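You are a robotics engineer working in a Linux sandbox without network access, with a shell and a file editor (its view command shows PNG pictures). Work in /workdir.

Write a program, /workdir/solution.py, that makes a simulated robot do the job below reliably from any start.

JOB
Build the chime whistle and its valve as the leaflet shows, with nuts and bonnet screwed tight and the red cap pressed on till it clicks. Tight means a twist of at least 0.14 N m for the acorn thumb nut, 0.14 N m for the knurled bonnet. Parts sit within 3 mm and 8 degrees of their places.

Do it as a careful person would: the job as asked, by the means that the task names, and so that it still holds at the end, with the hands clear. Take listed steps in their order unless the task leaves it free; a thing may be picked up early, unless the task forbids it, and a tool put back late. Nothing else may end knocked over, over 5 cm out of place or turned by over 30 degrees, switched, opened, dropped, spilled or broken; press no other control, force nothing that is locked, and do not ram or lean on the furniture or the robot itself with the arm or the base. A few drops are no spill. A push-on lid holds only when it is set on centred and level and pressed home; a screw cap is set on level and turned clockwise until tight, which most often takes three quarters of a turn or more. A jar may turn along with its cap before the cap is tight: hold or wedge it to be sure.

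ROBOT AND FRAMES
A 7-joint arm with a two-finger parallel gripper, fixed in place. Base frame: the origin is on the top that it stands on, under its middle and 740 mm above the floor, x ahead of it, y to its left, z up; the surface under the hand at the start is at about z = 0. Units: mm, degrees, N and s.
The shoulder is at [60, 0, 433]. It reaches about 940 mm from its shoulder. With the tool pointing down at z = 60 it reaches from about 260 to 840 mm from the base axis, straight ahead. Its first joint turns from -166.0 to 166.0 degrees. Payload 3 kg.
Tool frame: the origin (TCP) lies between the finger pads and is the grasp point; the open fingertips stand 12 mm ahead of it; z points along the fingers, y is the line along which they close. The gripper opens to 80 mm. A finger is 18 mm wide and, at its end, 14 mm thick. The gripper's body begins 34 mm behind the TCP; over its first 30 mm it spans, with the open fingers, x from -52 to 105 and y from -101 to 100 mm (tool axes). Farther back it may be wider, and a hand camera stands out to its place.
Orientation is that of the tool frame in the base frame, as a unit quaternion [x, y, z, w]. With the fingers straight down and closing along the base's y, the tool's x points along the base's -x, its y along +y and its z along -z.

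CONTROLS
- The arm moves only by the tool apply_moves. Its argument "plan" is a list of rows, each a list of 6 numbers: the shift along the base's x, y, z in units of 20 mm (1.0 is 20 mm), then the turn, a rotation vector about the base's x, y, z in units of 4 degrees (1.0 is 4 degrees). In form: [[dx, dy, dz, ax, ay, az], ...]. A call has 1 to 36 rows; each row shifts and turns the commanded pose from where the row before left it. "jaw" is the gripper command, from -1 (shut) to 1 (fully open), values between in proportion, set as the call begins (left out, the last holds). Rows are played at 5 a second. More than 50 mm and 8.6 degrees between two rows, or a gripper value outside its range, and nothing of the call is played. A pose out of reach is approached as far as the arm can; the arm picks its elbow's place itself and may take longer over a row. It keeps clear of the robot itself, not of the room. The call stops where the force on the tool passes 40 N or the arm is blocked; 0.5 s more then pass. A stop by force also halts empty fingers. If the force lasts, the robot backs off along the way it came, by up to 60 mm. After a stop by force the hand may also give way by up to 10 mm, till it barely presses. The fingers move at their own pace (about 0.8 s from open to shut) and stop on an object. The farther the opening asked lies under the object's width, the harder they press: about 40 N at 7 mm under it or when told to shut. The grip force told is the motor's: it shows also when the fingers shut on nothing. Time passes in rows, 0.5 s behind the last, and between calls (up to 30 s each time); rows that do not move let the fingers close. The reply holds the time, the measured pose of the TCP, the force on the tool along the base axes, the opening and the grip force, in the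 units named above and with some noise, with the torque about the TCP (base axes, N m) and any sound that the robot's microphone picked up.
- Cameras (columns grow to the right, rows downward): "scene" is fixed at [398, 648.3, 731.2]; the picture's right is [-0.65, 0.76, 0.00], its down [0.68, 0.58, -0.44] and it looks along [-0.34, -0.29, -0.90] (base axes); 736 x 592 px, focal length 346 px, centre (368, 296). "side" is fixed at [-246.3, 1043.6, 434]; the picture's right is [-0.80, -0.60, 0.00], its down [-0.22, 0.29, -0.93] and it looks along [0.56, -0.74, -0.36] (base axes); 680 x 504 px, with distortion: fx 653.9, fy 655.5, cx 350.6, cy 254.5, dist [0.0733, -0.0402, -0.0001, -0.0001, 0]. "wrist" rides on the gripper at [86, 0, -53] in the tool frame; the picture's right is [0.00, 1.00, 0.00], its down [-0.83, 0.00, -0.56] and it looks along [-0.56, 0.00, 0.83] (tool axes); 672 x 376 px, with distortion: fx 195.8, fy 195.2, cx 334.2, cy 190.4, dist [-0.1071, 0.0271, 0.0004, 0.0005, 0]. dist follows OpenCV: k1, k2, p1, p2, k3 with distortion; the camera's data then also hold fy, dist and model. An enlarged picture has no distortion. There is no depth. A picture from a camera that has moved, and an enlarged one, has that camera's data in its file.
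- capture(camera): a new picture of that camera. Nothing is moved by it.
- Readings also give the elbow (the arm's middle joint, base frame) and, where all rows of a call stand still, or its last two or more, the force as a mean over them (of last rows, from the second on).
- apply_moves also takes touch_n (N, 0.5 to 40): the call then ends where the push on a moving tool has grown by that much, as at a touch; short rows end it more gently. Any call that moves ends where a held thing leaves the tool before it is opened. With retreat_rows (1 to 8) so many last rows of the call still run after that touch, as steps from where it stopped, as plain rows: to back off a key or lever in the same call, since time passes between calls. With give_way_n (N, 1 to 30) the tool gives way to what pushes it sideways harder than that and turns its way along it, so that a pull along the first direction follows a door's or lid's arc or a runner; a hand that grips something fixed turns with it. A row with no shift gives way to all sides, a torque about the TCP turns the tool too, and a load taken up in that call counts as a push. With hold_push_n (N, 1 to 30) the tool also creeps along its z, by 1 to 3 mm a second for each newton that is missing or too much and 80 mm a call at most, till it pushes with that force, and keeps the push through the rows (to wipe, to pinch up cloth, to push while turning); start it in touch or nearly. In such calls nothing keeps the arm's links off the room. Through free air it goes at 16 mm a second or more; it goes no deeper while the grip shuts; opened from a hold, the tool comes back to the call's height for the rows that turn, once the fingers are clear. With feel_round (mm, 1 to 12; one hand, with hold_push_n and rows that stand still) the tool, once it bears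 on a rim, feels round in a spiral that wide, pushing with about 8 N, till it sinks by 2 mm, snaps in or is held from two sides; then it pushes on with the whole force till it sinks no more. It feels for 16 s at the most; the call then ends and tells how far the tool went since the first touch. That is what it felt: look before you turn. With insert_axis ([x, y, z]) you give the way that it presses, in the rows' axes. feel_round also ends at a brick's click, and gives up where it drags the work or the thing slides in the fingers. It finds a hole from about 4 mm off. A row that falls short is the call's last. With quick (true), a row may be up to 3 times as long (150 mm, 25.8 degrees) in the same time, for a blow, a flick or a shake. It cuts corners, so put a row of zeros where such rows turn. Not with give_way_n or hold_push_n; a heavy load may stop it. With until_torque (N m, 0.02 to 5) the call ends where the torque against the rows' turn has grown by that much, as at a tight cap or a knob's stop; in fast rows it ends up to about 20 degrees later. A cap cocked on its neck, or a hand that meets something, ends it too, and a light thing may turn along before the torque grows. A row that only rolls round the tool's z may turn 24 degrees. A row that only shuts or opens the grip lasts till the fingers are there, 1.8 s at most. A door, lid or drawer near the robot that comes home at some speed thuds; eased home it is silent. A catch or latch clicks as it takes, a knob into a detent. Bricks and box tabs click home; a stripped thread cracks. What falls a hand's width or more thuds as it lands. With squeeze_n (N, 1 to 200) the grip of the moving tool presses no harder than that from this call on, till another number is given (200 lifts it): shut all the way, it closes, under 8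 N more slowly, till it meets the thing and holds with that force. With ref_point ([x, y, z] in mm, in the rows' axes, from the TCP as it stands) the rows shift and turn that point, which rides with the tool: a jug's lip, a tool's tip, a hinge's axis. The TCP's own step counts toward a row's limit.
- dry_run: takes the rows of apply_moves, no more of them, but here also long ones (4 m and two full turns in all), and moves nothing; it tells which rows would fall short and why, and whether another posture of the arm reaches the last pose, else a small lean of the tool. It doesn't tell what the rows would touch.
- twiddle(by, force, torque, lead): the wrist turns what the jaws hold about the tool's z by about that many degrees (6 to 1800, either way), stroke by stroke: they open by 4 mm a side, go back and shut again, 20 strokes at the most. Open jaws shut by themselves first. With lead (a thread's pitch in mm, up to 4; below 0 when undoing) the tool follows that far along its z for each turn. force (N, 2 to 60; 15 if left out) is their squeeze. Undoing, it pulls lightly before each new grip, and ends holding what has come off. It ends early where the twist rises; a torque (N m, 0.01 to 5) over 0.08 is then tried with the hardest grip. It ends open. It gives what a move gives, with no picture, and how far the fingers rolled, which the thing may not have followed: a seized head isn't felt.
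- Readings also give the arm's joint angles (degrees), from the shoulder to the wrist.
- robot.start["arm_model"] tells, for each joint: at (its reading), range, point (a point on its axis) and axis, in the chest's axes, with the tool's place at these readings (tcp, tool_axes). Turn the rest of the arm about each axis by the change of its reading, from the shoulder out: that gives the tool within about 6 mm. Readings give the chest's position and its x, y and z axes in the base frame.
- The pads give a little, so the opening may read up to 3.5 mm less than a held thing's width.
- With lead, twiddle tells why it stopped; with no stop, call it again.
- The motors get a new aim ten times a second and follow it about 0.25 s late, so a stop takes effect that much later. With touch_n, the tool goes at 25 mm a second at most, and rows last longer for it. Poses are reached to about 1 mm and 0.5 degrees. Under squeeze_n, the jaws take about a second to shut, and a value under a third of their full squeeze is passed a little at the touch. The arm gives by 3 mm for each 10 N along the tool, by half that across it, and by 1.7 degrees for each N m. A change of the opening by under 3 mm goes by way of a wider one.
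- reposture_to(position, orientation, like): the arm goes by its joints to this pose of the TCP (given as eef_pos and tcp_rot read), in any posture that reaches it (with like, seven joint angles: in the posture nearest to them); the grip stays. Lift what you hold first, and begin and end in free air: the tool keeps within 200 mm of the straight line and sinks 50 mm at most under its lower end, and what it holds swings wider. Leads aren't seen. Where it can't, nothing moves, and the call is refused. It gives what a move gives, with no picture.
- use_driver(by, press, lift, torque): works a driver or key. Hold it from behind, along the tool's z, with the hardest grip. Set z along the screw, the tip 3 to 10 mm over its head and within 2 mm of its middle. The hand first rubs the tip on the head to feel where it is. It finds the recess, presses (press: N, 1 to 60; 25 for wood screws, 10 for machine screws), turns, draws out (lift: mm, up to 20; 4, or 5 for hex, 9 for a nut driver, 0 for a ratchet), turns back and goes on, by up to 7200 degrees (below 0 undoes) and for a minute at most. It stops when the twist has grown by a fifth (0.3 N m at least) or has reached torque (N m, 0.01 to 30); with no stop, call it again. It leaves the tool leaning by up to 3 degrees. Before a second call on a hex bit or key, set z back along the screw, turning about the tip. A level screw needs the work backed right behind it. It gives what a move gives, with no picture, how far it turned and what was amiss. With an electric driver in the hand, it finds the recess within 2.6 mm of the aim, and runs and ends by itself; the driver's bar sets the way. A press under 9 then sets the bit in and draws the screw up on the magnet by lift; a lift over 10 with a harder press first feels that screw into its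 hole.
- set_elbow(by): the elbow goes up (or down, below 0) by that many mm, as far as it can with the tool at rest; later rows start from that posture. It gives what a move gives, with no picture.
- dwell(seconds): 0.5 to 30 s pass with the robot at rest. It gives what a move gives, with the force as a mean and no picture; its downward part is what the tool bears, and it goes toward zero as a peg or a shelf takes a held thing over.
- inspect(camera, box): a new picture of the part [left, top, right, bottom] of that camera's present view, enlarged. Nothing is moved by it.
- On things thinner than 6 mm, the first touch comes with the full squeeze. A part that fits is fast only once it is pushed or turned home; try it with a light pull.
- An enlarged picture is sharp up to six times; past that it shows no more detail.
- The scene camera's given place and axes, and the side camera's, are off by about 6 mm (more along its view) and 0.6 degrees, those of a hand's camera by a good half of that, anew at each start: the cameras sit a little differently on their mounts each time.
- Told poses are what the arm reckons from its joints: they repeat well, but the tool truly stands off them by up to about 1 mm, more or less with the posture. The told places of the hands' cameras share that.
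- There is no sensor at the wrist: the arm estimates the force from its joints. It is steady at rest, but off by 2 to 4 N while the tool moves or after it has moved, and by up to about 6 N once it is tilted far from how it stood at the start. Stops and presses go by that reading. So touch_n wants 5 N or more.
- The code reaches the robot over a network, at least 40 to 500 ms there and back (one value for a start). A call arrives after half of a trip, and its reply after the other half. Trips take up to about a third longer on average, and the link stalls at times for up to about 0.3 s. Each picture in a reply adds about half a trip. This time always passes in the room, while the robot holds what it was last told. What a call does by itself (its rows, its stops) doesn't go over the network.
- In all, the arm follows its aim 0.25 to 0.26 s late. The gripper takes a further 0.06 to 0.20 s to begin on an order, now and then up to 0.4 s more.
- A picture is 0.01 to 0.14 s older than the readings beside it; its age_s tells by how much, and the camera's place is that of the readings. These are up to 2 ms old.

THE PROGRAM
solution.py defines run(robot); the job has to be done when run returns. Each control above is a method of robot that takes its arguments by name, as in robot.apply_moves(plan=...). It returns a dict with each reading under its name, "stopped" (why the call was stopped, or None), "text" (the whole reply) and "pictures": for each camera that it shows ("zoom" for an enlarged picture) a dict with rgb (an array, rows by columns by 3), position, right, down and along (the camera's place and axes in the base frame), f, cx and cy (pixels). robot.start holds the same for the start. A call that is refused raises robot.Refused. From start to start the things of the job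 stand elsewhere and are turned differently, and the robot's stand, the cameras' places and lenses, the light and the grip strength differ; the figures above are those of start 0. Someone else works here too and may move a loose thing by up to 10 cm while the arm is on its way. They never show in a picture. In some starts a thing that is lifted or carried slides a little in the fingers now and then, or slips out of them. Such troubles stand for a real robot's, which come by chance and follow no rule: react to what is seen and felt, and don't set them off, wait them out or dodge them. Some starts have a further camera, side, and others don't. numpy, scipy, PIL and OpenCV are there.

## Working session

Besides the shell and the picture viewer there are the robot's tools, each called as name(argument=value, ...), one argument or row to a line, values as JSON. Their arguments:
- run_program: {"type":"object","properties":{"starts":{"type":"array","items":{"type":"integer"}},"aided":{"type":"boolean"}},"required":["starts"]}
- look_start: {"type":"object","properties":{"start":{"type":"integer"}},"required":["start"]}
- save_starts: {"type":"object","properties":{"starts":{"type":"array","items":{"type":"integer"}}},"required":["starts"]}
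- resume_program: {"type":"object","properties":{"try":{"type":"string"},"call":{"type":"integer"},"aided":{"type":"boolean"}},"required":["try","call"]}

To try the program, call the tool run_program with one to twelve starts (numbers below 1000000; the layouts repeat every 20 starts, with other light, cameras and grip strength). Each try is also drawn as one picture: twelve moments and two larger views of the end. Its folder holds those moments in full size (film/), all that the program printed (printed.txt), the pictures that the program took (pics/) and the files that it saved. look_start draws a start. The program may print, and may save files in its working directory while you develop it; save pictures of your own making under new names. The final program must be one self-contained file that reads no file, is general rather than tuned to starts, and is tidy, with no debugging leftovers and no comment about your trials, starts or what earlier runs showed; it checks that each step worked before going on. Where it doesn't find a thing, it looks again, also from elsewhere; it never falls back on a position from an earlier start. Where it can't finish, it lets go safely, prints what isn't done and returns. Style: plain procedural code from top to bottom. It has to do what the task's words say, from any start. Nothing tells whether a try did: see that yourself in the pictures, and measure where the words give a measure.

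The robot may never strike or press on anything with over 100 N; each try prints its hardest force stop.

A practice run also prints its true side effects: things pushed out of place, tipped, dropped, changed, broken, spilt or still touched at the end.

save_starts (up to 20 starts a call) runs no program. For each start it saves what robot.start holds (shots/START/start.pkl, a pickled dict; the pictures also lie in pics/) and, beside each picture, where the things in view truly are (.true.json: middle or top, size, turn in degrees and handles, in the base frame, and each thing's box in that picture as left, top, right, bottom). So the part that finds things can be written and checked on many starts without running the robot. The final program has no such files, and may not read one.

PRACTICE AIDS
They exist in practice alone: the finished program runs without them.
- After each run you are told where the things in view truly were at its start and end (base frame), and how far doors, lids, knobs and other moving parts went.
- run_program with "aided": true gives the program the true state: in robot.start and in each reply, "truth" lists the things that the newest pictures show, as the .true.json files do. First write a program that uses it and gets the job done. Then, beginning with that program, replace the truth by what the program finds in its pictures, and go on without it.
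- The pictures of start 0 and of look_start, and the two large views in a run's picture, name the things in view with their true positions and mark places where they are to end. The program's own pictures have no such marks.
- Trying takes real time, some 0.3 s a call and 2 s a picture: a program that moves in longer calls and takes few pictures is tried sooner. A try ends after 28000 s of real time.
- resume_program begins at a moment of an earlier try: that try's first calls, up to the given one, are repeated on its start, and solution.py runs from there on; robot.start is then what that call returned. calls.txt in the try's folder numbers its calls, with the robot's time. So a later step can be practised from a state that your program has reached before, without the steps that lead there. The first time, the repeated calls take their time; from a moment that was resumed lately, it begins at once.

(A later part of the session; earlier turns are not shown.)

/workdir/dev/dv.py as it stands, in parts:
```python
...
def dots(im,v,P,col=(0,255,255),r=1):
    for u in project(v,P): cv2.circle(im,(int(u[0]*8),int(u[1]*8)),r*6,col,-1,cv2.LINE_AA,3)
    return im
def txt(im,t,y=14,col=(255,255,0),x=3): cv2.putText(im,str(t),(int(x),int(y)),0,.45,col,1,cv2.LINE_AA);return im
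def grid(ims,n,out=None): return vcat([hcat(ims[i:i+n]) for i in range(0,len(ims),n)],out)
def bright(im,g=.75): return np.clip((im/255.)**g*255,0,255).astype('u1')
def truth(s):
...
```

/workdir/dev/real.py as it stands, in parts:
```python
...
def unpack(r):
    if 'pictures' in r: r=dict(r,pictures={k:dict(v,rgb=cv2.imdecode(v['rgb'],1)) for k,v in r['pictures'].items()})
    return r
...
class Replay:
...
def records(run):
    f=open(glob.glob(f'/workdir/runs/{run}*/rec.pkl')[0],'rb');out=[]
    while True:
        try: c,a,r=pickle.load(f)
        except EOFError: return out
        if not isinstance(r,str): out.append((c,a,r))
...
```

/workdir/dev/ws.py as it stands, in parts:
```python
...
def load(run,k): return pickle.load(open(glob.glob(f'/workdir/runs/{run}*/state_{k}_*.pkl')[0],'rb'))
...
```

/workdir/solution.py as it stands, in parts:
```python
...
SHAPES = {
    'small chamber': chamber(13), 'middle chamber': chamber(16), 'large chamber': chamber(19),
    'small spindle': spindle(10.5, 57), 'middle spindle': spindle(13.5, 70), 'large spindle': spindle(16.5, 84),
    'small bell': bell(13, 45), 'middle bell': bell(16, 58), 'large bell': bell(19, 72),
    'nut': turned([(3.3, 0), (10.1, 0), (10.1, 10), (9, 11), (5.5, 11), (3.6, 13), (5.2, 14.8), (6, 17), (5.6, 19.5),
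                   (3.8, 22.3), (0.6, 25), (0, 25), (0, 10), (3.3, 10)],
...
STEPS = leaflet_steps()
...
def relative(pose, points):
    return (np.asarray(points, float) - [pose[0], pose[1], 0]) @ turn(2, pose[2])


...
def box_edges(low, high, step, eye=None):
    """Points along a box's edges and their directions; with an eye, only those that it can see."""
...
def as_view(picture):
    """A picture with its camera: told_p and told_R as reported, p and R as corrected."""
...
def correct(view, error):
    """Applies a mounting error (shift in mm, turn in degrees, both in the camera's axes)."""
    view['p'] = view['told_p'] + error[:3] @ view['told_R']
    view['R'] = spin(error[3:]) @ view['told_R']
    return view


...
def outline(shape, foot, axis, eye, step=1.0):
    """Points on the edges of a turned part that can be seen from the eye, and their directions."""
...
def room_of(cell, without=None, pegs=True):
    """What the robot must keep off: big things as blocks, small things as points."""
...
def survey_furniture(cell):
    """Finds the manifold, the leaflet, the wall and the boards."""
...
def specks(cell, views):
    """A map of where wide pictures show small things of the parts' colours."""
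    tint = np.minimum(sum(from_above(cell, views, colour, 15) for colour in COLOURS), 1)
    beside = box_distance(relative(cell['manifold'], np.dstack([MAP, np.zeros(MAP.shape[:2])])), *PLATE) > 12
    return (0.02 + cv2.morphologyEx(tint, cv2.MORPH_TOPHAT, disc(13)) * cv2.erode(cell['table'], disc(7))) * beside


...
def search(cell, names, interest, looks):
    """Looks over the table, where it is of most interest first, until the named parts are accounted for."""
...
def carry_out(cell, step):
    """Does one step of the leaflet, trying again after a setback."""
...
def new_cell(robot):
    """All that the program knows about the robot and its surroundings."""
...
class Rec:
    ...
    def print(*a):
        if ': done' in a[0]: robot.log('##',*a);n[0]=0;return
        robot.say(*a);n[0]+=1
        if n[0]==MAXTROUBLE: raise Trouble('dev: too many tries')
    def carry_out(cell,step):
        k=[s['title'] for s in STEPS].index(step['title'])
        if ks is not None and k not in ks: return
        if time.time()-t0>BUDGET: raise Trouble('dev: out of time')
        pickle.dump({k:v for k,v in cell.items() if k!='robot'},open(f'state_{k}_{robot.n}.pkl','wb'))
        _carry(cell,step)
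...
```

```bash
cd /workdir; cat src/55_survey.py src/47_parts.py
```

```text
# ---------------------------------------------------------------- surveying the table

def look_around(cell, azimuths, reach):
    """Wide pictures from high above the table."""
    views = []
    for azimuth in sorted(azimuths, reverse=heading(cell['p'] - SHOULDER) > 0):
        p, R = SHOULDER * [1, 1, 0] + turn(2, azimuth) @ [reach, 0, 430], tool_frame(azimuth + 180, 14)
        swing(cell, posture_for(room_of(cell), p, R, cell['joints'])[0])
        views.append(photograph(cell))
    return views


def manifold_points(cell):
    return placed(cell['manifold'], np.vstack([corners(*PLATE), list(STUDS.values())]))


def calibrate(cell):
    """Measures the manifold from several sides, and with it how the camera sits on the hand."""
    pose, room, views = cell['manifold'], room_of(cell), []
    outline_points = np.vstack([manifold_points(cell), placed(pose, [(92, 0, 140)])])
    for side, along in ((90, 0), (180, -70), (180, 70), (270, 0))[::1 if cell['joints'][6] < -45 else -1]:
        R = tool_frame(heading(pose - SHOULDER) + side)
        for z in (205, 245, 290):
            p = placed(pose, [along, 0, z]) + 15 * R[:, 0]
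            found = posture_for(room, p, R, cell['joints'])
            if found and hand_clearance(room, p, R, 80) > 22:
                travel(cell, p, R, found[0])
                views.append(look_at(cell, outline_points, 14))
                break
    fits = [fit_manifold(cell, views, pose + [0, 0, flip], [6, 6, 3, 0.01, 3, 3, 8, 0.4, 0.4, 0.4], [10, 8, 6, 4, 3, 2, 1.5, 1, 0.7, 0.5, 0.4])
            for flip in (0, 180)]
    values, support, _ = max(fits, key=lambda fit: fit[1])
    if support < 0.45:
        raise Trouble('the manifold could not be measured')
    cell['manifold'], cell['error'] = values[:3], values[4:]


def survey_furniture(cell):
    """Finds the manifold, the leaflet, the wall and the boards."""
    views = []
    for azimuths, reach in (((-60, 0, 60), 350), ((-90, -30, 30, 90), 400)):
        views += look_around(cell, azimuths, reach)
        cell['green'] = table_colour(views)
        cell['manifold'] = find_manifold(cell, views, near(SHOULDER, 850), 0.7)
        if cell['manifold'] is not None:
            break
    else:
        raise Trouble('the manifold was not found')
    find_furniture(cell, views)
    calibrate(cell)
    for view in views:
        correct(view, cell['error'])
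    if cell['leaflet'] is not None:
        cell['leaflet'] = fit_leaflet(views, cell['leaflet'], [7, 5, 3, 2])
    cell['boards'] = [fit_board(views, board, [8, 8, 3], [8, 5, 3, 2, 1.5]) for board in cell['boards']]
    return views


def specks(cell, views):
    """A map of where wide pictures show small things of the parts' colours."""
    tint = np.minimum(sum(from_above(cell, views, colour, 15) for colour in COLOURS), 1)
    beside = box_distance(relative(cell['manifold'], np.dstack([MAP, np.zeros(MAP.shape[:2])])), *PLATE) > 12
    return (0.02 + cv2.morphologyEx(tint, cv2.MORPH_TOPHAT, disc(13)) * cv2.erode(cell['table'], disc(7))) * beside


def in_sight(room, spot, eye):
    """Whether neither the furniture nor the robot's own column stands between a spot and the eye."""
    ray = spot + np.linspace(0.12, 0.9, 24)[:, None] * (eye - spot)
    return block_distance(room, ray).min() > 3 and np.linalg.norm((ray - SHOULDER)[:, :2], axis=1).min() > 110


def stand_over(cell, spot, distance):
    """Brings the camera to look aslant at a spot, from a side that it has not yet been seen from."""
    room, ways = room_of(cell), []
    earlier = [eye - spot for target, eye in cell['looks'] if np.linalg.norm(target - spot) < 130]
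    for azimuth in heading(spot - SHOULDER) + np.arange(0, 360, 30):
        for slant in (28, 15, 42):
            R, eye = tool_frame(azimuth, 18 - slant), spot + distance * pointing(azimuth, slant)
            p = eye - R @ cell['mount'][0]
            if in_sight(room, spot, eye) and hand_clearance(room, p, R, 80) > 20:
                found = posture_for(room, p, R, cell['joints'], 0.006)
                if found and found[1] < 12:
                    repeats = sum(3 * np.exp(-angle_between(eye - spot, other) / 25) for other in earlier)
                    ways.append((found[1] + abs(slant - 28) / 12 + repeats, p, R, found[0]))
    for _, p, R, posture in sorted(ways, key=lambda way: way[0])[:4]:
        try:
            travel(cell, p, R, posture, rest=0)
        except NoWay:
            continue
        cell['looks'].append((spot, p + R @ cell['mount'][0]))
        return True
    return False


def merge(cell, part):
    """Enters a newly seen part, unless one that was seen better stands in its place."""
    rivals = [other for other in cell['loose'] if overlap(part, other)]
    if all(other['merit'] < part['merit'] for other in rivals):
        cell['loose'] = [other for other in cell['loose'] if not overlap(part, other)] + [part]


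def overlap(part, other):
    cores = [thing['foot'] + np.linspace(0.15, 0.85, 7)[:, None] * SHAPES[thing['name']]['height'] * thing['axis'] for thing in (part, other)]
    return cdist(*cores).min() < 0.33 * sum(SHAPES[thing['name']]['grips'][0][1] for thing in (part, other)) + 2


def explain(cell, view):
    """Lays a picture out, forgets the parts that have gone from it and strikes out those surely in it."""
    cell['boards'] = [fit_board([view], board, [3, 3, 0.3], [3, 2, 1.5, 1]) for board in cell['boards']]
    flat, kept = flatten(cell, view), []
    for part in cell['loose']:
        seen, filled, _ = coverage(flat, part) if in_picture(view, project(view, middle(part)), -150) else (0, 1, 0)
        if seen < 0.7 or filled > 0.55 * SHAPES[part['name']]['filled']:
            kept += [part]
    cell['loose'], flat['shown'] = kept, flat['known'].copy()
    for part in kept:
        if part['merit'] > SURE and in_picture(view, project(view, middle(part)), -150):
            account_for(flat, part)
    return flat


def examine(cell, box):
    """Looks at a part of the camera's field, and closely at whatever is new there. Gives a map of what was seen."""
    flat = explain(cell, photograph(cell, box))
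    for colour in COLOURS:
        for blob in blobs(flat, colour)[:9]:
            if (blob * flat['known']).sum() > 0.5 * blob.sum():
                spots = flat['origin'] + np.argwhere(blob)[::5, ::-1]
                close = explain(cell, look_at(cell, np.column_stack([spots, np.zeros(len(spots))]), 30))
                for part in parts_in(cell, close):
                    if part['seen'] > 0.6:
                        merge(cell, part)
                    if part['seen'] > 0.85:
                        account_for(flat, part)
    return sample(cv2.blur(flat['shown'], (31, 31)), MAP - flat['origin'])


def missing(cell, names):
    """Whether any part of these names is still to be found. Where one is, doubles become doubtful."""
    known = [part['name'] for part in cell['built'] + [part for part in cell['loose'] if part['merit'] > SURE]]
    spare = {name: known.count(name) - sum(step['name'] == name for step in STEPS) for name in SHAPES}
    if all(spare[name] >= 0 for name in names):
        return False
    for part in cell['loose']:
        if spare[part['name']] > 0:
            part['merit'] = min(part['merit'], SURE)
    return True


def search(cell, names, interest, looks):
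    """Looks over the table, where it is of most interest first, until the named parts are accounted for."""
    table = cell['table'] * near(SHOULDER, 900) * ~near(SHOULDER, 110)
    interest, first = interest * table, len(cell['looks'])
    for _ in range(looks):
        if not missing(cell, names):
            return
        worth = cv2.GaussianBlur(interest, (0, 0), 80 / MAP_STEP) * table
        doubt = 0.6 * worth.max()
        for part in cell['loose']:
            tries = sum(np.linalg.norm(spot - part['foot']) < 60 for spot, _ in cell['looks'][first:])
            worth += (SURE - 0.2 < part['merit'] <= SURE) * doubt * 0.4 ** tries * near(part['foot'], 8)
        spot = np.append(MAP.reshape(-1, 2)[worth.argmax()], 15)
        seen = examine(cell, TILE) if stand_over(cell, spot, 350) else 0
        interest = interest * (1 - 0.9 * seen) * (1 - 0.5 * near(spot, 100))
# ---------------------------------------------------------------- finding the parts

def ground_under(cell, point):
    on_board = any(np.all(np.abs(relative(board, point)[:2]) < BOARD[1, :2]) for board in cell['boards'])
    return BOARD[1, 2] if on_board else 0.0


def resting(name, spot, axis, ground):
    """A part with its middle over a spot and its lowest point on the ground."""
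    shape = SHAPES[name]
    lowest_point = (shape['profile'][:, 1] * axis[2] - shape['profile'][:, 0] * np.hypot(*axis[:2])).min()
    return dict(name=name, axis=axis, foot=np.append(spot[:2] - axis[:2] * shape['height'] / 2, ground - lowest_point))


def can_rest(cell, part, ground):
    """Whether a part's middle is over a board, if it is on one, or else the part is clear of the boards."""
    points = surface(part) if ground == 0 else middle(part)[None] * [1, 1, 0] + 5 * UP
    inside = -min([box_distance(relative(board, points), BOARD[0] - 99 * UP, BOARD[1] + 99 * UP * (ground > 0)).min()
                   for board in cell['boards']], default=99)
    return inside < 2 if ground == 0 else inside > -1


def stances(shape):
    """The directions that the axis of a part at rest can have."""
    axes = [UP] + list(pointing(np.arange(0, 360, 15), shape['rest']))
    return axes + [-UP] * (shape['kind'] in ('chamber', 'bell', 'bonnet', 'cap'))


def bodies(part):
    """The convex pieces of a part, as points."""
    frame = frame_about(part['axis'])
    return [part['foot'] + ring @ frame.T for ring in SHAPES[part['name']]['rings']]


def free_ground(cell, view):
    """A mask of the pixels that show neither the hand nor any of the big things."""
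    mask = uncovered(view).copy()
    big = [box_edges(STAND[0] - 8, STAND[1] + 8, 40)[0]]
    if cell['leaflet'] is not None:
        sheet = box_edges(LEAFLET[0] - [5, 8, 5], LEAFLET[1] + 8, 40)[0] @ turn(1, LEAFLET_LEAN).T
        big.append(placed(cell['leaflet'], np.vstack([sheet, corners(*EASEL) * [1, 1, 0]])))
    pieces = [corners(low - 2, high + 2) for low, high in (PLATE, BAR + [(0, 0, 0), (32, 0, 0)])]
    pieces += [foot + ring * [1.3, 1.3, 1.02] for shape, foot in FITTINGS for ring in shape['rings']]
    pieces += [body + 2 * unit(body - middle(part)) for part in cell['built'] for body in bodies(part)]
    for body in big + [placed(cell['manifold'], piece) for piece in pieces]:
        paint(view, mask, body, 0)
    return mask


def flatten(cell, view):
    """What a picture shows, laid out on the table top at one millimetre a pixel."""
    height, width = view['rgb'].shape[:2]
    rim = at_height(view, np.array([(0, 0), (width, 0), (0, height), (width, height)]), 0)[:, :2]
    centre = at_height(view, np.array([width, height]) / 2, 0)[:2]
    origin, end = np.maximum(rim.min(0), centre - 380) - 70, np.minimum(rim.max(0), centre + 380) + 70
    x, y = np.meshgrid(*[np.arange(a, b) for a, b in zip(origin, end)])
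    pixels = project(view, np.dstack([x, y, 0 * x]))
    known = (sample(free_ground(cell, view), pixels) > 0.99) & (sample(cell['table'], (np.dstack([x, y]) - MAP[0, 0]) / MAP_STEP) > 0.5)
    flat = dict(view=view, origin=origin, known=known.astype(np.float32))
    nearness = max(1, 0.77 * view['p'][2] / max(view['p'][2] - 82, 0.3 * view['p'][2]))
    for colour, (least, most) in COLOURS.items():
        mask = sample(colours(cell, view)[colour], pixels)
        stretch = (mask > 0.2) | (colour != 'brass') & ~in_picture(view, pixels, 1)
        expanse = cv2.morphologyEx(stretch.astype(np.uint8), cv2.MORPH_OPEN, disc(int(most * nearness) | 1))
        mask *= 1 - cv2.dilate(expanse * in_picture(view, pixels, 1), disc(9))
        flat[colour] = cv2.morphologyEx(mask * known, cv2.MORPH_CLOSE, disc(least + 2))
    flat['steel'] *= 1 - cv2.dilate(np.maximum(flat['brass'], flat['red']), disc(5))
    return flat


def silhouette(flat, part):
    """The patch of table that a part hides, as a small mask and the place of its corner."""
    eye = flat['view']['p']
    shadows = [eye[:2] + (body - eye)[:, :2] * eye[2] / (eye[2] - body[:, 2:]) - flat['origin'] for body in bodies(part)]
    corner = np.floor(np.vstack(shadows).min(0)).astype(int) - 5
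    mask = np.zeros((np.vstack(shadows).max(0).astype(int) - corner + 7)[::-1].clip(1, 400), np.float32)
    for shadow in shadows:
        cv2.fillConvexPoly(mask, cv2.convexHull(np.rint((shadow - corner) * 8).astype(np.int32)), 1, cv2.LINE_8, 3)
    return mask, corner


def window(image, corner, size):
    """A piece of an image, with zeros where it reaches beyond the image."""
    return cv2.warpAffine(image, np.array([[1, 0, -corner[0]], [0, 1, -corner[1]]], float), (int(size[1]), int(size[0])))


def coverage(flat, part):
    """How much of a part's outline is in sight, is filled by its colour, and is overrun by it."""
    mask, corner = silhouette(flat, part)
    colour, known = (window(flat[key], corner, mask.shape) for key in (SHAPES[part['name']]['colour'], 'known'))
    rim = (cv2.dilate(mask, np.ones((7, 7))) - cv2.dilate(mask, np.ones((3, 3)))) * known
    seen = (mask * known).sum()
    return seen / mask.sum(), (mask * known * colour).sum() / (seen + 1), (rim * colour).sum() / (rim.sum() + 1)


def match_outline(cell, flat, colour, name, axis, spot, reach):
    """Shifts a part by up to reach mm to where its outline covers most of a colour."""
    part = resting(name, spot, axis, ground_under(cell, spot))
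    mask, corner = silhouette(flat, part)
    gains = cv2.matchTemplate(window(colour, corner - reach, np.add(mask.shape, 2 * reach)), mask, cv2.TM_CCORR)
    shift = np.array(np.unravel_index(gains.argmax(), gains.shape)[::-1]) - reach
    return gains.max(), spot + np.append(shift, 0) * (1 - middle(part)[2] / flat['view']['p'][2])


def fit_resting(views, name, spot, axis, ground, spans):
    """Fits the place of a part at rest, and the direction of one that lies on its side."""
    lying = abs(axis[2]) < 0.99
    tilt, prior = (SHAPES[name]['rest'], [3, 3, 10, SHAPES[name]['sway']]) if lying else (180 * (axis[2] < 0), [3, 3, 0.01, 0.01])

    def pose_of(values):
        part = resting(name, spot + np.append(values[:2], 0), pointing(heading(axis) + values[2], tilt + values[3]), ground)
        return part['foot'], part['axis']
    values, support, _ = fit_edges(views, part_model(SHAPES[name], pose_of), np.zeros(4), prior, spans)
    foot, axis = pose_of(values)
    return dict(name=name, foot=foot, axis=axis), support


def settle(cell, flat, name, axis, spot, spans=(2, 1.3, 0.8, 0.5, 0.4)):
    """Fits a resting part to a picture's edges; its merit tells how well it explains the picture."""
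    best, first = dict(merit=-1), ground_under(cell, spot)
    ray = middle(resting(name, spot, axis, first)) - flat['view']['p']
    for ground in {ground_under(cell, spot + 9 * np.append(way, 0)) for way in CIRCLE[::3]}:
        part, support = fit_resting([flat['view']], name, spot + ray * (ground - first) / ray[2], axis, ground, spans)
        seen, filled, overrun = coverage(flat, part)
        merit = min(support / SHAPES[name]['crisp'], max(support, 0.7)) * min(1, filled / SHAPES[name]['filled']) * (1 - overrun)
        merit *= (1 if can_rest(cell, part, ground) else 0.75) * (1 if axis[2] > 0.99 else 0.92)
        if merit * min(1, seen + 0.15) > best['merit']:
            best = dict(part, merit=merit * min(1, seen + 0.15), likeness=merit, seen=seen)
    return best


def identify(cell, flat, colour, blob):
    """The part that best explains a patch of one colour."""
    rows, columns = np.nonzero(blob)
    gains, eye = {}, flat['view']['p']
    centre = np.append(flat['origin'] + [columns.mean(), rows.mean()], 0)
    reach, guesses = int(min(max(np.ptp(rows), np.ptp(columns)) / 2, 45)) + 6, []
    for name, shape in SHAPES.items():
        if shape['colour'] == colour:
            gains[name] = (flat[colour] - 0.45 * shape['filled']) * flat['known']
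            for axis in stances(shape):
                spot = centre + (eye - centre) * middle(resting(name, centre, axis, ground_under(cell, centre)))[2] / eye[2]
                score, spot = match_outline(cell, flat, gains[name], name, axis, spot * [1, 1, 0], reach)
                guesses.append((score * (1.1 if axis[2] > 0.99 else 1), spot, name, axis))
    guesses.sort(key=lambda guess: -guess[0])
    tried, best = [], dict(merit=0)
    for score, spot, name, axis in guesses:
        sure = best['merit'] > SURE + 0.1
        if len(tried) >= (8 if sure else 14) or score < (0.7 if sure else 0.3) * guesses[0][0]:
            break
        if all(name != other or np.dot(axis, way) < 0.8 for other, way in tried):
            tried.append((name, axis))
            part = settle(cell, flat, name, axis, match_outline(cell, flat, gains[name], name, axis, spot, 6)[1])
            best = max(best, part, key=lambda found: found['merit'])
    return best


def blobs(flat, colour):
    """The patches of one colour that nothing accounts for yet, the largest first."""
    mask = cv2.morphologyEx((flat[colour] * flat['known'] > 0.4).astype(np.uint8), cv2.MORPH_OPEN, disc(COLOURS[colour][0]))
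    _, labels, stats, _ = cv2.connectedComponentsWithStats(mask)
    return [labels == k for k in 1 + np.argsort(-stats[1:, 4]) if stats[k, 4] > (30 if colour == 'steel' else 100)]


def account_for(flat, part):
    mask, corner = silhouette(flat, part)
    flat['known'] *= 1 - window(cv2.dilate(mask, np.ones((7, 7))), -corner, flat['known'].shape)


def parts_in(cell, flat):
    """The parts in a picture that nothing accounts for yet."""
    found = []
    for colour in COLOURS:
        for blob in blobs(flat, colour)[:8]:
            for _ in range(4):
                rest = [piece for piece in blobs(flat, colour) if (piece & blob).any()]
                part = identify(cell, flat, colour, rest[0]) if rest else dict(merit=0)
                if part['merit'] < DOUBTFUL:
                    break
                found.append(part)
                account_for(flat, part)
    return found
```

```bash
cd /workdir; export OMP_NUM_THREADS=1; cat dev/dv.py | head -60; cat dev/rp.py; sed -n 1,60p src/45_furniture.py; ls runs/024_start108/pics | tail; ls runs/025_start120/pics | tail -5
```

```text
import sys,pickle,json,time,glob; sys.path.insert(0,'/workdir'); sys.path.insert(0,'/workdir/dev')
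from core import *
import core
from rect import hcat,vcat
from base import load,shot
np.set_printoptions(precision=2,suppress=True,linewidth=170)
def rs(i,s=.7): return cv2.resize(i,None,fx=s,fy=s,interpolation=cv2.INTER_AREA)
def dots(im,v,P,col=(0,255,255),r=1):
    for u in project(v,P): cv2.circle(im,(int(u[0]*8),int(u[1]*8)),r*6,col,-1,cv2.LINE_AA,3)
    return im
def txt(im,t,y=14,col=(255,255,0),x=3): cv2.putText(im,str(t),(int(x),int(y)),0,.45,col,1,cv2.LINE_AA);return im
def grid(ims,n,out=None): return vcat([hcat(ims[i:i+n]) for i in range(0,len(ims),n)],out)
def bright(im,g=.75): return np.clip((im/255.)**g*255,0,255).astype('u1')
def truth(s):
    d={}
    for c in ('scene','wrist','side'):
        try:
            for t in json.load(open(f'/workdir/shots/{s}/pics/000_{c}.true.json'))['things']: d[(t['name'],tuple(t['centre']))]=t
        except FileNotFoundError: pass
    out=[]
    for t in d.values():
        n=t['name'].replace('whistle ','').replace('steam ','').replace('valve ','').replace('acorn thumb ','').replace('knurled ','')
        out.append(dict(t,name=n,centre=np.array(t['centre'])))
    return out
"""replay with vision diagnostics: python3 dev/rp.py run steps"""
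import sys,os;sys.path.insert(0,'/workdir/dev')
from real import *
def hook(name,fmt):
    f=getattr(core,name)
    def g(*a,**k):
        r=f(*a,**k);s=fmt(r,*a)
        if s is not None: print(f'  {RB.n} {name}',s)
        return r
    setattr(core,name,g)
def near_truth(c):
    T=[t for t in RB.truth or [] if 'manifold' not in t['name']];t=min(T,key=lambda t:np.linalg.norm(np.array(t['centre'])-c),default=None)
    return t and ((c-t['centre']).round(1),t['tilt'])
if __name__=='__main__':
    RB=Replay(sys.argv[1])
    hook('confirm',lambda r,cell,p:(p['name'],r and (round(r['merit'],2),round(r['seen'],2),round(angle_between(r['axis'],UP),1),near_truth(middle(r)),(middle(r)-middle(p)).round(1))).__repr__().replace('np.float64','').replace('np.float32','').replace('array',''))
    hook('check_hold',lambda r,cell:f"slid {r:.1f} sup {cell['held']['look']['support']:.2f} lean {lean_of(cell['held']):.0f}")
    hook('find_tip',lambda r,cell,sh,foot,*a:f"{(r[0]-placed(cell['manifold'],foot))[:2]} sup {r[1]:.2f}")
    hook('refit_manifold',lambda r,cell,*a:f"{r[0]-cell['manifold']} sup {r[1]:.2f}")
    fp=core.fit_part;L=[]
    def fit_part_(*a,**k): r=fp(*a,**k);L.append(r);return r
    core.fit_part=fit_part_
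    hook('seated',lambda r,cell,st,h:f"{r} {st['title']} "+str([(round(float(p['foot'][2]-h),1),round(float(s),2)) for p,s in L[-3:]]))
    play(RB,eval(sys.argv[2]) if len(sys.argv)>2 else None,1e9,6)
# ---------------------------------------------------------------- finding the big things

def disc(size):
    return cv2.getStructuringElement(cv2.MORPH_ELLIPSE, (size, size))


def from_above(cell, views, colour, z):
    """A map of one material at height z, put together from several pictures."""
    points = np.dstack([MAP, np.full(MAP.shape[:2], float(z))])
    total, weights = 0.4e-4, 1e-4
    for view in views:
        pixels = project(view, points)
        weight = (sample(uncovered(view), pixels) > 0.99) * (600 / np.linalg.norm(points - view['p'], axis=2)) ** 6
        total, weights = total + weight * sample(colours(cell, view)[colour], pixels), weights + weight
    return (total / weights).astype(np.float32)


def best_place(patches, yaws, allowed):
    """The pose (x, y, yaw) at which rectangular patches, each with its own map, add up to most."""
    count = int(max(np.hypot(*np.abs(box).max(0)) for _, box in patches) / MAP_STEP) + 1
    offsets = MAP_STEP * np.dstack(np.meshgrid(*[np.arange(-count, count + 1)] * 2))
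    crop = tuple(slice(max(0, index.min() - count), index.max() + count) for index in np.nonzero(allowed))
    best = (-np.inf, None)
    for yaw in yaws:
        local, kernels = offsets @ turn(2, yaw)[:2, :2], {}
        for layer, (low, high) in patches:
            inside = np.all((local > low) & (local < high), 2).astype(np.float32)
            kernels[id(layer)] = layer, kernels.get(id(layer), (0, 0))[1] + inside / (inside.sum() * len(patches))
        score = allowed[crop] * sum(cv2.filter2D(layer[crop], -1, kernel, borderType=cv2.BORDER_CONSTANT) for layer, kernel in kernels.values())
        if score.max() > best[0]:
            best = score.max(), np.append(MAP[crop].reshape(-1, 2)[score.argmax()], yaw)
    return best


def strips(half_x, half_y, inner, outer):
    """Four strips along the sides of a rectangle, from inner to outer mm outside it."""
    return [np.array(box) * side for side in (1, -1) for box in (
        [(half_x + inner, -half_y), (half_x + outer, half_y)][::side], [(-half_x, half_y + inner), (half_x, half_y + outer)][::side])]


def near(place, reach):
    return np.linalg.norm(MAP - place[:2], axis=2) < reach


def fit_leaflet(views, pose, spans):
    points, tangents = (column @ turn(1, LEAFLET_LEAN).T for column in box_edges(*LEAFLET, 8))

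    def model(view, values):
        return placed(values, points), tangents @ turn(2, values[2]).T, lambda other: project(view, placed(other, points))
    return fit_edges(views, model, pose, [10, 10, 3], spans)[0]


def fit_board(views, pose, prior, spans):
    """Fits a board to its upper edges and, in enlarged pictures, to its lower ones too."""
    def model(view, values):
        points, tangents = box_edges(*BOARD, 5, relative(values, view['p']))
        use = points[:, 2] > (-1 if view['dist'] is None else 9)
        return placed(values, points[use]), tangents[use] @ turn(2, values[2]).T, lambda other: project(view, placed(other, points[use]))
    values, support, _ = fit_edges(views, model, pose, prior, spans)
    return values if support > 0.5 else pose
190_zoom.json
190_zoom.png
192_zoom.json
192_zoom.png
194_zoom.json
194_zoom.png
195_zoom.json
195_zoom.png
196_zoom.json
196_zoom.png
155_zoom.png
156_zoom.json
156_zoom.png
157_zoom.json
157_zoom.png
```

```bash
cd /workdir; export OMP_NUM_THREADS=1; cat > dev/at.py <<'E'
"""the cell of a recorded run at call n (replayed with the run's own code, or with core if own=False)"""
import sys,os,re,types;sys.path.insert(0,'/workdir/dev')
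from real import *
def own_code(run):
    t=open(glob.glob(f'/workdir/runs/{run}*/solution.py')[0]).read().split('# ---- practice tracing')[0]
    m=types.ModuleType('own');exec(compile(t,'own','exec'),m.__dict__);return m
def cell_at(run,n,own=True,hooks=None,cache=True):
    c=f'/tmp/cell_{run}_{n}.pkl'
    if cache and own and not hooks and os.path.exists(c): return pickle.load(open(c,'rb'))
    m=own_code(run) if own else core
    S=sorted((int(f[:-4].split('_')[-1]),int(f.split('_')[-2]),f) for f in glob.glob(f'/workdir/runs/{run}*/state_*.pkl'))
    S=[s for s in S if s[0]<=n];rb=Replay(run,n)
    if hooks: hooks(m,rb)
    try:
        if S:
            cell=pickle.load(open(S[-1][2],'rb'));cell['robot']=rb
            while rb.n<S[-1][0]: rb.n+=not isinstance(pickle.load(rb.f)[2],str)
            m.carry_out(cell,m.STEPS[S[-1][1]])
        else:
            cell=m.new_cell(rb);m.search(cell,list(m.SHAPES),m.specks(cell,m.survey_furniture(cell)),10)
    except (Replay.End,m.Trouble): pass
    cell={k:v for k,v in cell.items() if k!='robot'};cell['truth']=rb.truth
    if own: pickle.dump(cell,open(c,'wb'))
    return cell
def view_at(run,n,cell,R=None):
    R=R or records(run);c,a,r=R[n];r=unpack(r);v=as_view(list(r['pictures'].values())[-1] if c!='inspect' else r['pictures']['zoom'])
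    o=[x[2]['opening'] for x in R[:n] if 'opening' in x[2]][-1]
    offset,axes=cell['mount'];T=v['told_R'].T@axes;v['tool']=(v['told_p']-T@offset,T,o);return correct(v,cell['error'])
def overlay(v,cell,g=.75):
    im=bright(v['rgb'],g);O,F,B=room_of(cell)[0]
    for o,f,b in list(zip(O,F,B))[1:]:
        if np.abs(b).max()<1000: dots(im,v,o+box_edges(*b,8)[0]@f.T,(0,255,255))
    for p in cell['loose']: dots(im,v,outline(SHAPES[p['name']],p['foot'],p['axis'],v['p'])[0][::3],(255,0,255))
    return im
E
cat > /tmp/a.py <<'E'
from at import *
ims=[]
for run,n in (('024_start108',152),('025_start120',128)):
    cell=cell_at(run,n);R=records(run)
    print(cell['leaflet'],cell['wall'],[(p['name'],p['foot'],relative(cell['leaflet'],p['foot'])) for p in cell['loose'] if p['name'] in('large chamber','small bell')])
    ks=[k for k in range(n+1) if R[k][0] in('capture','inspect')]
    print(ks[-12:],[R[k][2]['pictures'][list(R[k][2]['pictures'])[0]]['f'].__round__() for k in ks[-12:]])
    for k in ks[-5:-2]: ims.append(txt(overlay(view_at(run,k,cell,R),cell),k))
grid(ims,2,'/tmp/o.png')
E
cd dev; python3 /tmp/a.py 2>&1 | tail; PYTHONPATH=/workdir/dev python3 /tmp/a.py 2>&1 | grep -v "cannot be" | tail
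```

```text
Traceback (most recent call last):
  File "/tmp/a.py", line 1, in <module>
    from at import *
ModuleNotFoundError: No module named 'at'
    from at import *
  File "/workdir/dev/at.py", line 3, in <module>
    from real import *
  File "/workdir/dev/real.py", line 3, in <module>
    from dv import *
  File "/workdir/dev/dv.py", line 2, in <module>
    from core import *
  File "/workdir/core.py", line 5, in <module>
    import cv2
ModuleNotFoundError: No module named 'cv2'
```

View /tmp/o.png

```text
The path /tmp/o.png does not exist. Please provide a valid path.
```

```bash
cd /workdir; export OMP_NUM_THREADS=1; echo $PYTHONPATH; cat > dev/py <<'E'
#!/bin/sh
export OMP_NUM_THREADS=1 PYTHONPATH=$PYTHONPATH:/workdir/dev; exec python3 "$@"
E
chmod +x dev/py; dev/py /tmp/a.py 2>&1 | grep -v "cannot be" | tail
```

```text
large chamber: the large chamber was not gripped
[462.84 351.99   1.1 ] [690.   205.    -0.94] [('small bell', array([238.15, 507.11,   0.  ]), array([-221.67,  159.41,    0.  ])), ('large chamber', array([558.92, 630.14,   0.  ]), array([101.41, 276.26,   0.  ]))]
[116, 118, 119, 126, 132, 144, 145, 147, 148, 150, 151, 152] [310, 805, 1711, 1356, 847, 369, 1577, 369, 1346, 369, 1198, 1182]
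small bell: the small bell is not where it was
[457.94 291.46   0.9 ] [690.   170.    -0.05] [('large chamber', array([185.19, 553.69,  10.  ]), array([-268.6 ,  266.48,   10.  ])), ('small bell', array([598.9 , 549.45,   0.  ]), array([144.99, 255.74,   0.  ]))]
[87, 94, 97, 101, 107, 109, 110, 117, 121, 126, 127, 128] [1705, 1438, 661, 708, 383, 716, 1591, 1082, 711, 369, 1591, 1558]
```

View /tmp/o.png

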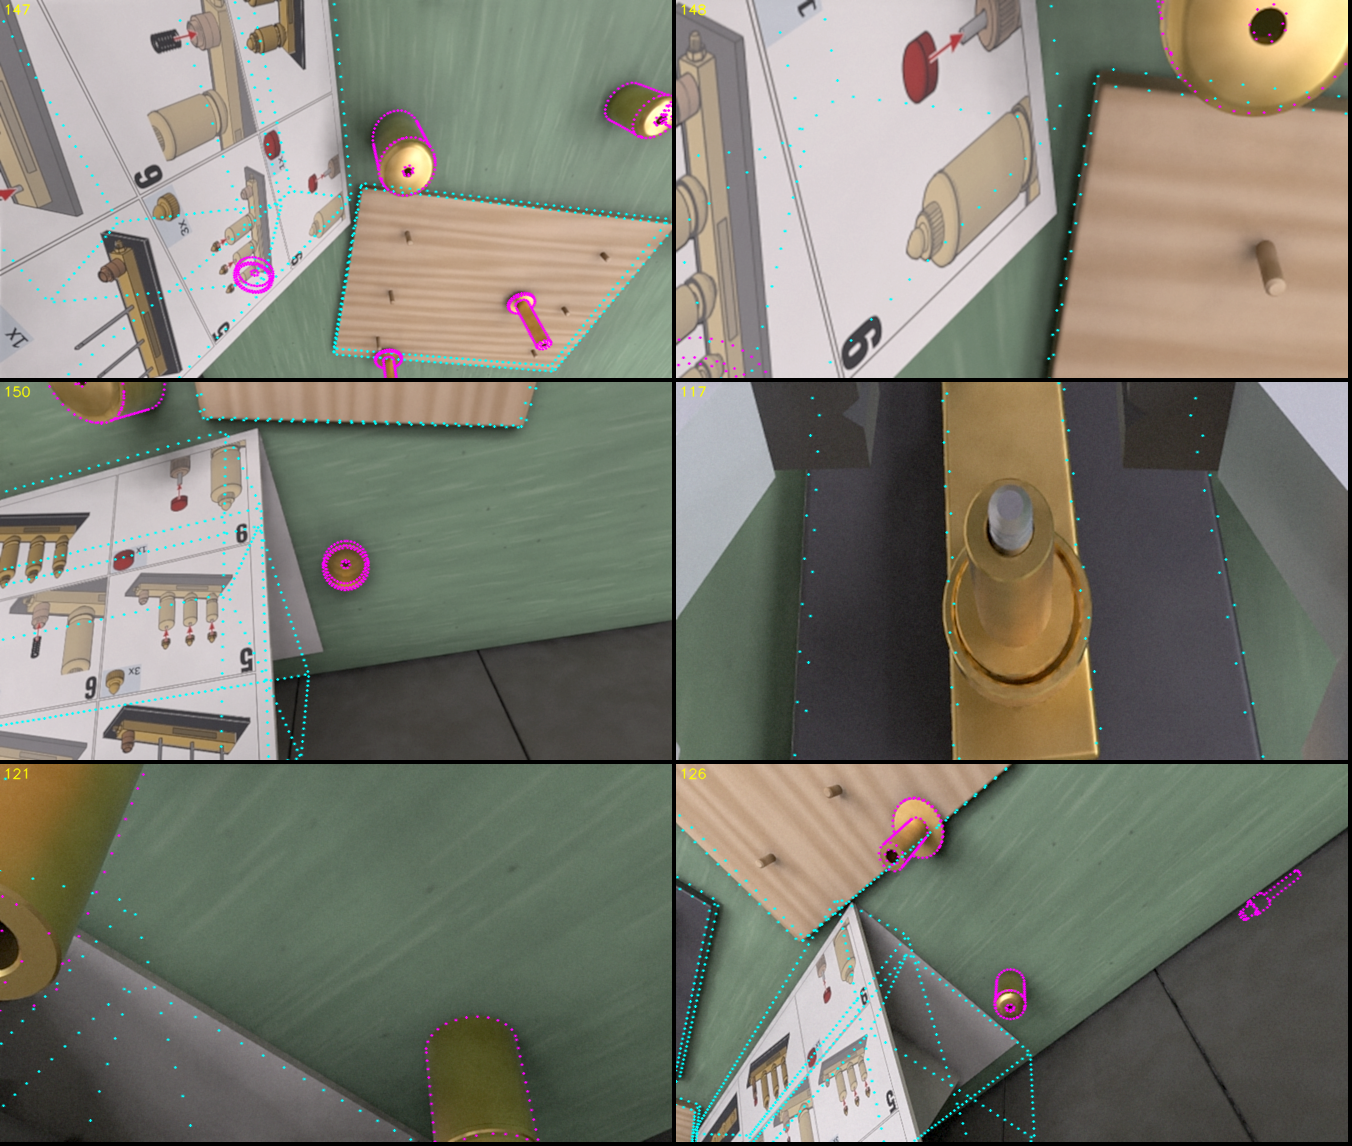

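```bash
cd /workdir; cat > /tmp/a.py <<'E'
from at import *
ims=[]
cell=cell_at('025_start120',128);R=records('025_start120')
for k in (126,121): ims.append(bright(view_at('025_start120',k,cell,R)['rgb'],.5))
cell=cell_at('024_start108',152);R=records('024_start108')
ks=[k for k in range(20) if R[k][0]=='capture'];print(ks)
for k in ks[:3]: ims.append(overlay(view_at('024_start108',k,cell,R),cell))
im=cv2.imread('/workdir/runs/023_start113/film/'+sorted(os.listdir('/workdir/runs/023_start113/film'))[0])[...,::-1];print(im.shape,os.listdir('/workdir/runs/023_start113/film'))
h,w=im.shape[:2];ims.append(cv2.resize(bright(im[int(h*.38):int(h*.66),int(w*.38):int(w*.72)],.5),(560,378),interpolation=cv2.INTER_CUBIC))
grid(ims,2,'/tmp/o.png')
for s in range(20):
    print(s,[ (t['name'],t['centre'].tolist(),t['size'],t['yaw']) for t in truth(s) if t['name'] not in SHAPES and t['name'] not in('manifold','red cap')])
E
dev/py /tmp/a.py 2>&1 | grep -v "cannot be" | tail -24; sed -n 60,100p src/45_furniture.py
```

```text
[2, 4, 6]
(400, 640, 3) ['03_90s.png', '08_305s.png', '06_197s.png', '05_156s.png', '11_605s.png', '07_245s.png', '00_0s.png', '10_489s.png', '04_125s.png', '09_396s.png', '02_60s.png', '01_32s.png']
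0 []
1 []
2 []
3 []
4 []
5 []
6 []
7 []
8 []
9 []
10 []
11 []
12 []
13 []
14 []
15 []
16 []
17 []
18 []
19 []
    return values if support > 0.5 else pose


def find_manifold(cell, views, allowed, least):
    """The manifold's place, with its two ends not yet told apart; None if it is not in the pictures."""
    ground = from_above(cell, views, 'table', 0) + from_above(cell, views, 'wood', 10)
    plate, bar = from_above(cell, views, 'grey', PLATE[1, 2]), from_above(cell, views, 'brass', BAR[1, 2])
    patches = [(plate, box) for box in strips(*PLATE[1, :2], -20, -3)[1::2]] + [(bar, np.array([(-85, -11), (85, 11)]))] * 2
    score, pose = best_place(patches + [(ground, box) for box in strips(*PLATE[1, :2], 6, 22)], np.arange(0, 180, 5), allowed)
    return pose if score > least else None


def find_furniture(cell, views):
    """Finds the leaflet on its easel, the wall behind it and the two boards."""
    table, wood, paper = (from_above(cell, views, *layer) for layer in (('table', 0), ('wood', BOARD[1, 2]), ('paper', 0)))
    ground, half = table + wood, LEAFLET[1, 1]
    patches = [(paper, np.array([(2, y), (22, y + half / 2)])) for y in np.arange(-2, 2) * half / 2]
    patches += [(ground, np.array([(-22, -half), (-3, half)]))] * 3
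    patches += [(ground, np.array([(-5, y), (10, y + 25)])) for y in (-half - 35, half + 10)]
    away = heading(cell['manifold'] - SHOULDER)
    facing = [best_place(patches, [yaw], near(placed([*cell['manifold'][:2], yaw], [230, 0, 0]), 210)) for yaw in away + np.arange(-90, 91, 3)]
    score, pose = max(facing, key=lambda found: found[0])
    cell['leaflet'] = fit_leaflet(views, pose, [20, 14, 10, 7, 5, 3, 2]) if score > 0.6 else None
    patches = [(table, np.array([(-25, -520), (0, 520)])), (1 - ground, np.array([(0, -520), (25, 520)]))]
    behind = placed(pose, [WALL, 0, 0])
    cell['wall'] = best_place(patches, pose[2] + np.arange(-12, 13), near(behind, 130))[1]
    top = cv2.morphologyEx((ground > 0.3).astype(np.uint8), cv2.MORPH_CLOSE, disc(25)) & near(cell['manifold'], 900)
    level = np.dstack([MAP, np.zeros(MAP.shape[:2])])
    sheet = relative(pose, level)
    top &= (relative(cell['wall'], level)[..., 0] < 0) & ((sheet[..., 0] < 10) | (np.abs(sheet[..., 1]) > half))
    cell['table'], cell['boards'] = (top & (box_distance(MAP, *STAND[:, :2]) > -40)).astype(np.float32), []
    allowed = near(cell['manifold'], 600)
    for _ in range(2):
        patches = [(wood, box) for box in strips(*BOARD[1, :2], -30, -2)] + [(table, box) for box in strips(*BOARD[1, :2], 2, 16)]
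        score, pose = best_place(patches, np.arange(0, 180, 4), allowed)
        if score > 0.55:
            cell['boards'].append(pose)
            allowed &= ~near(pose, 220)
```

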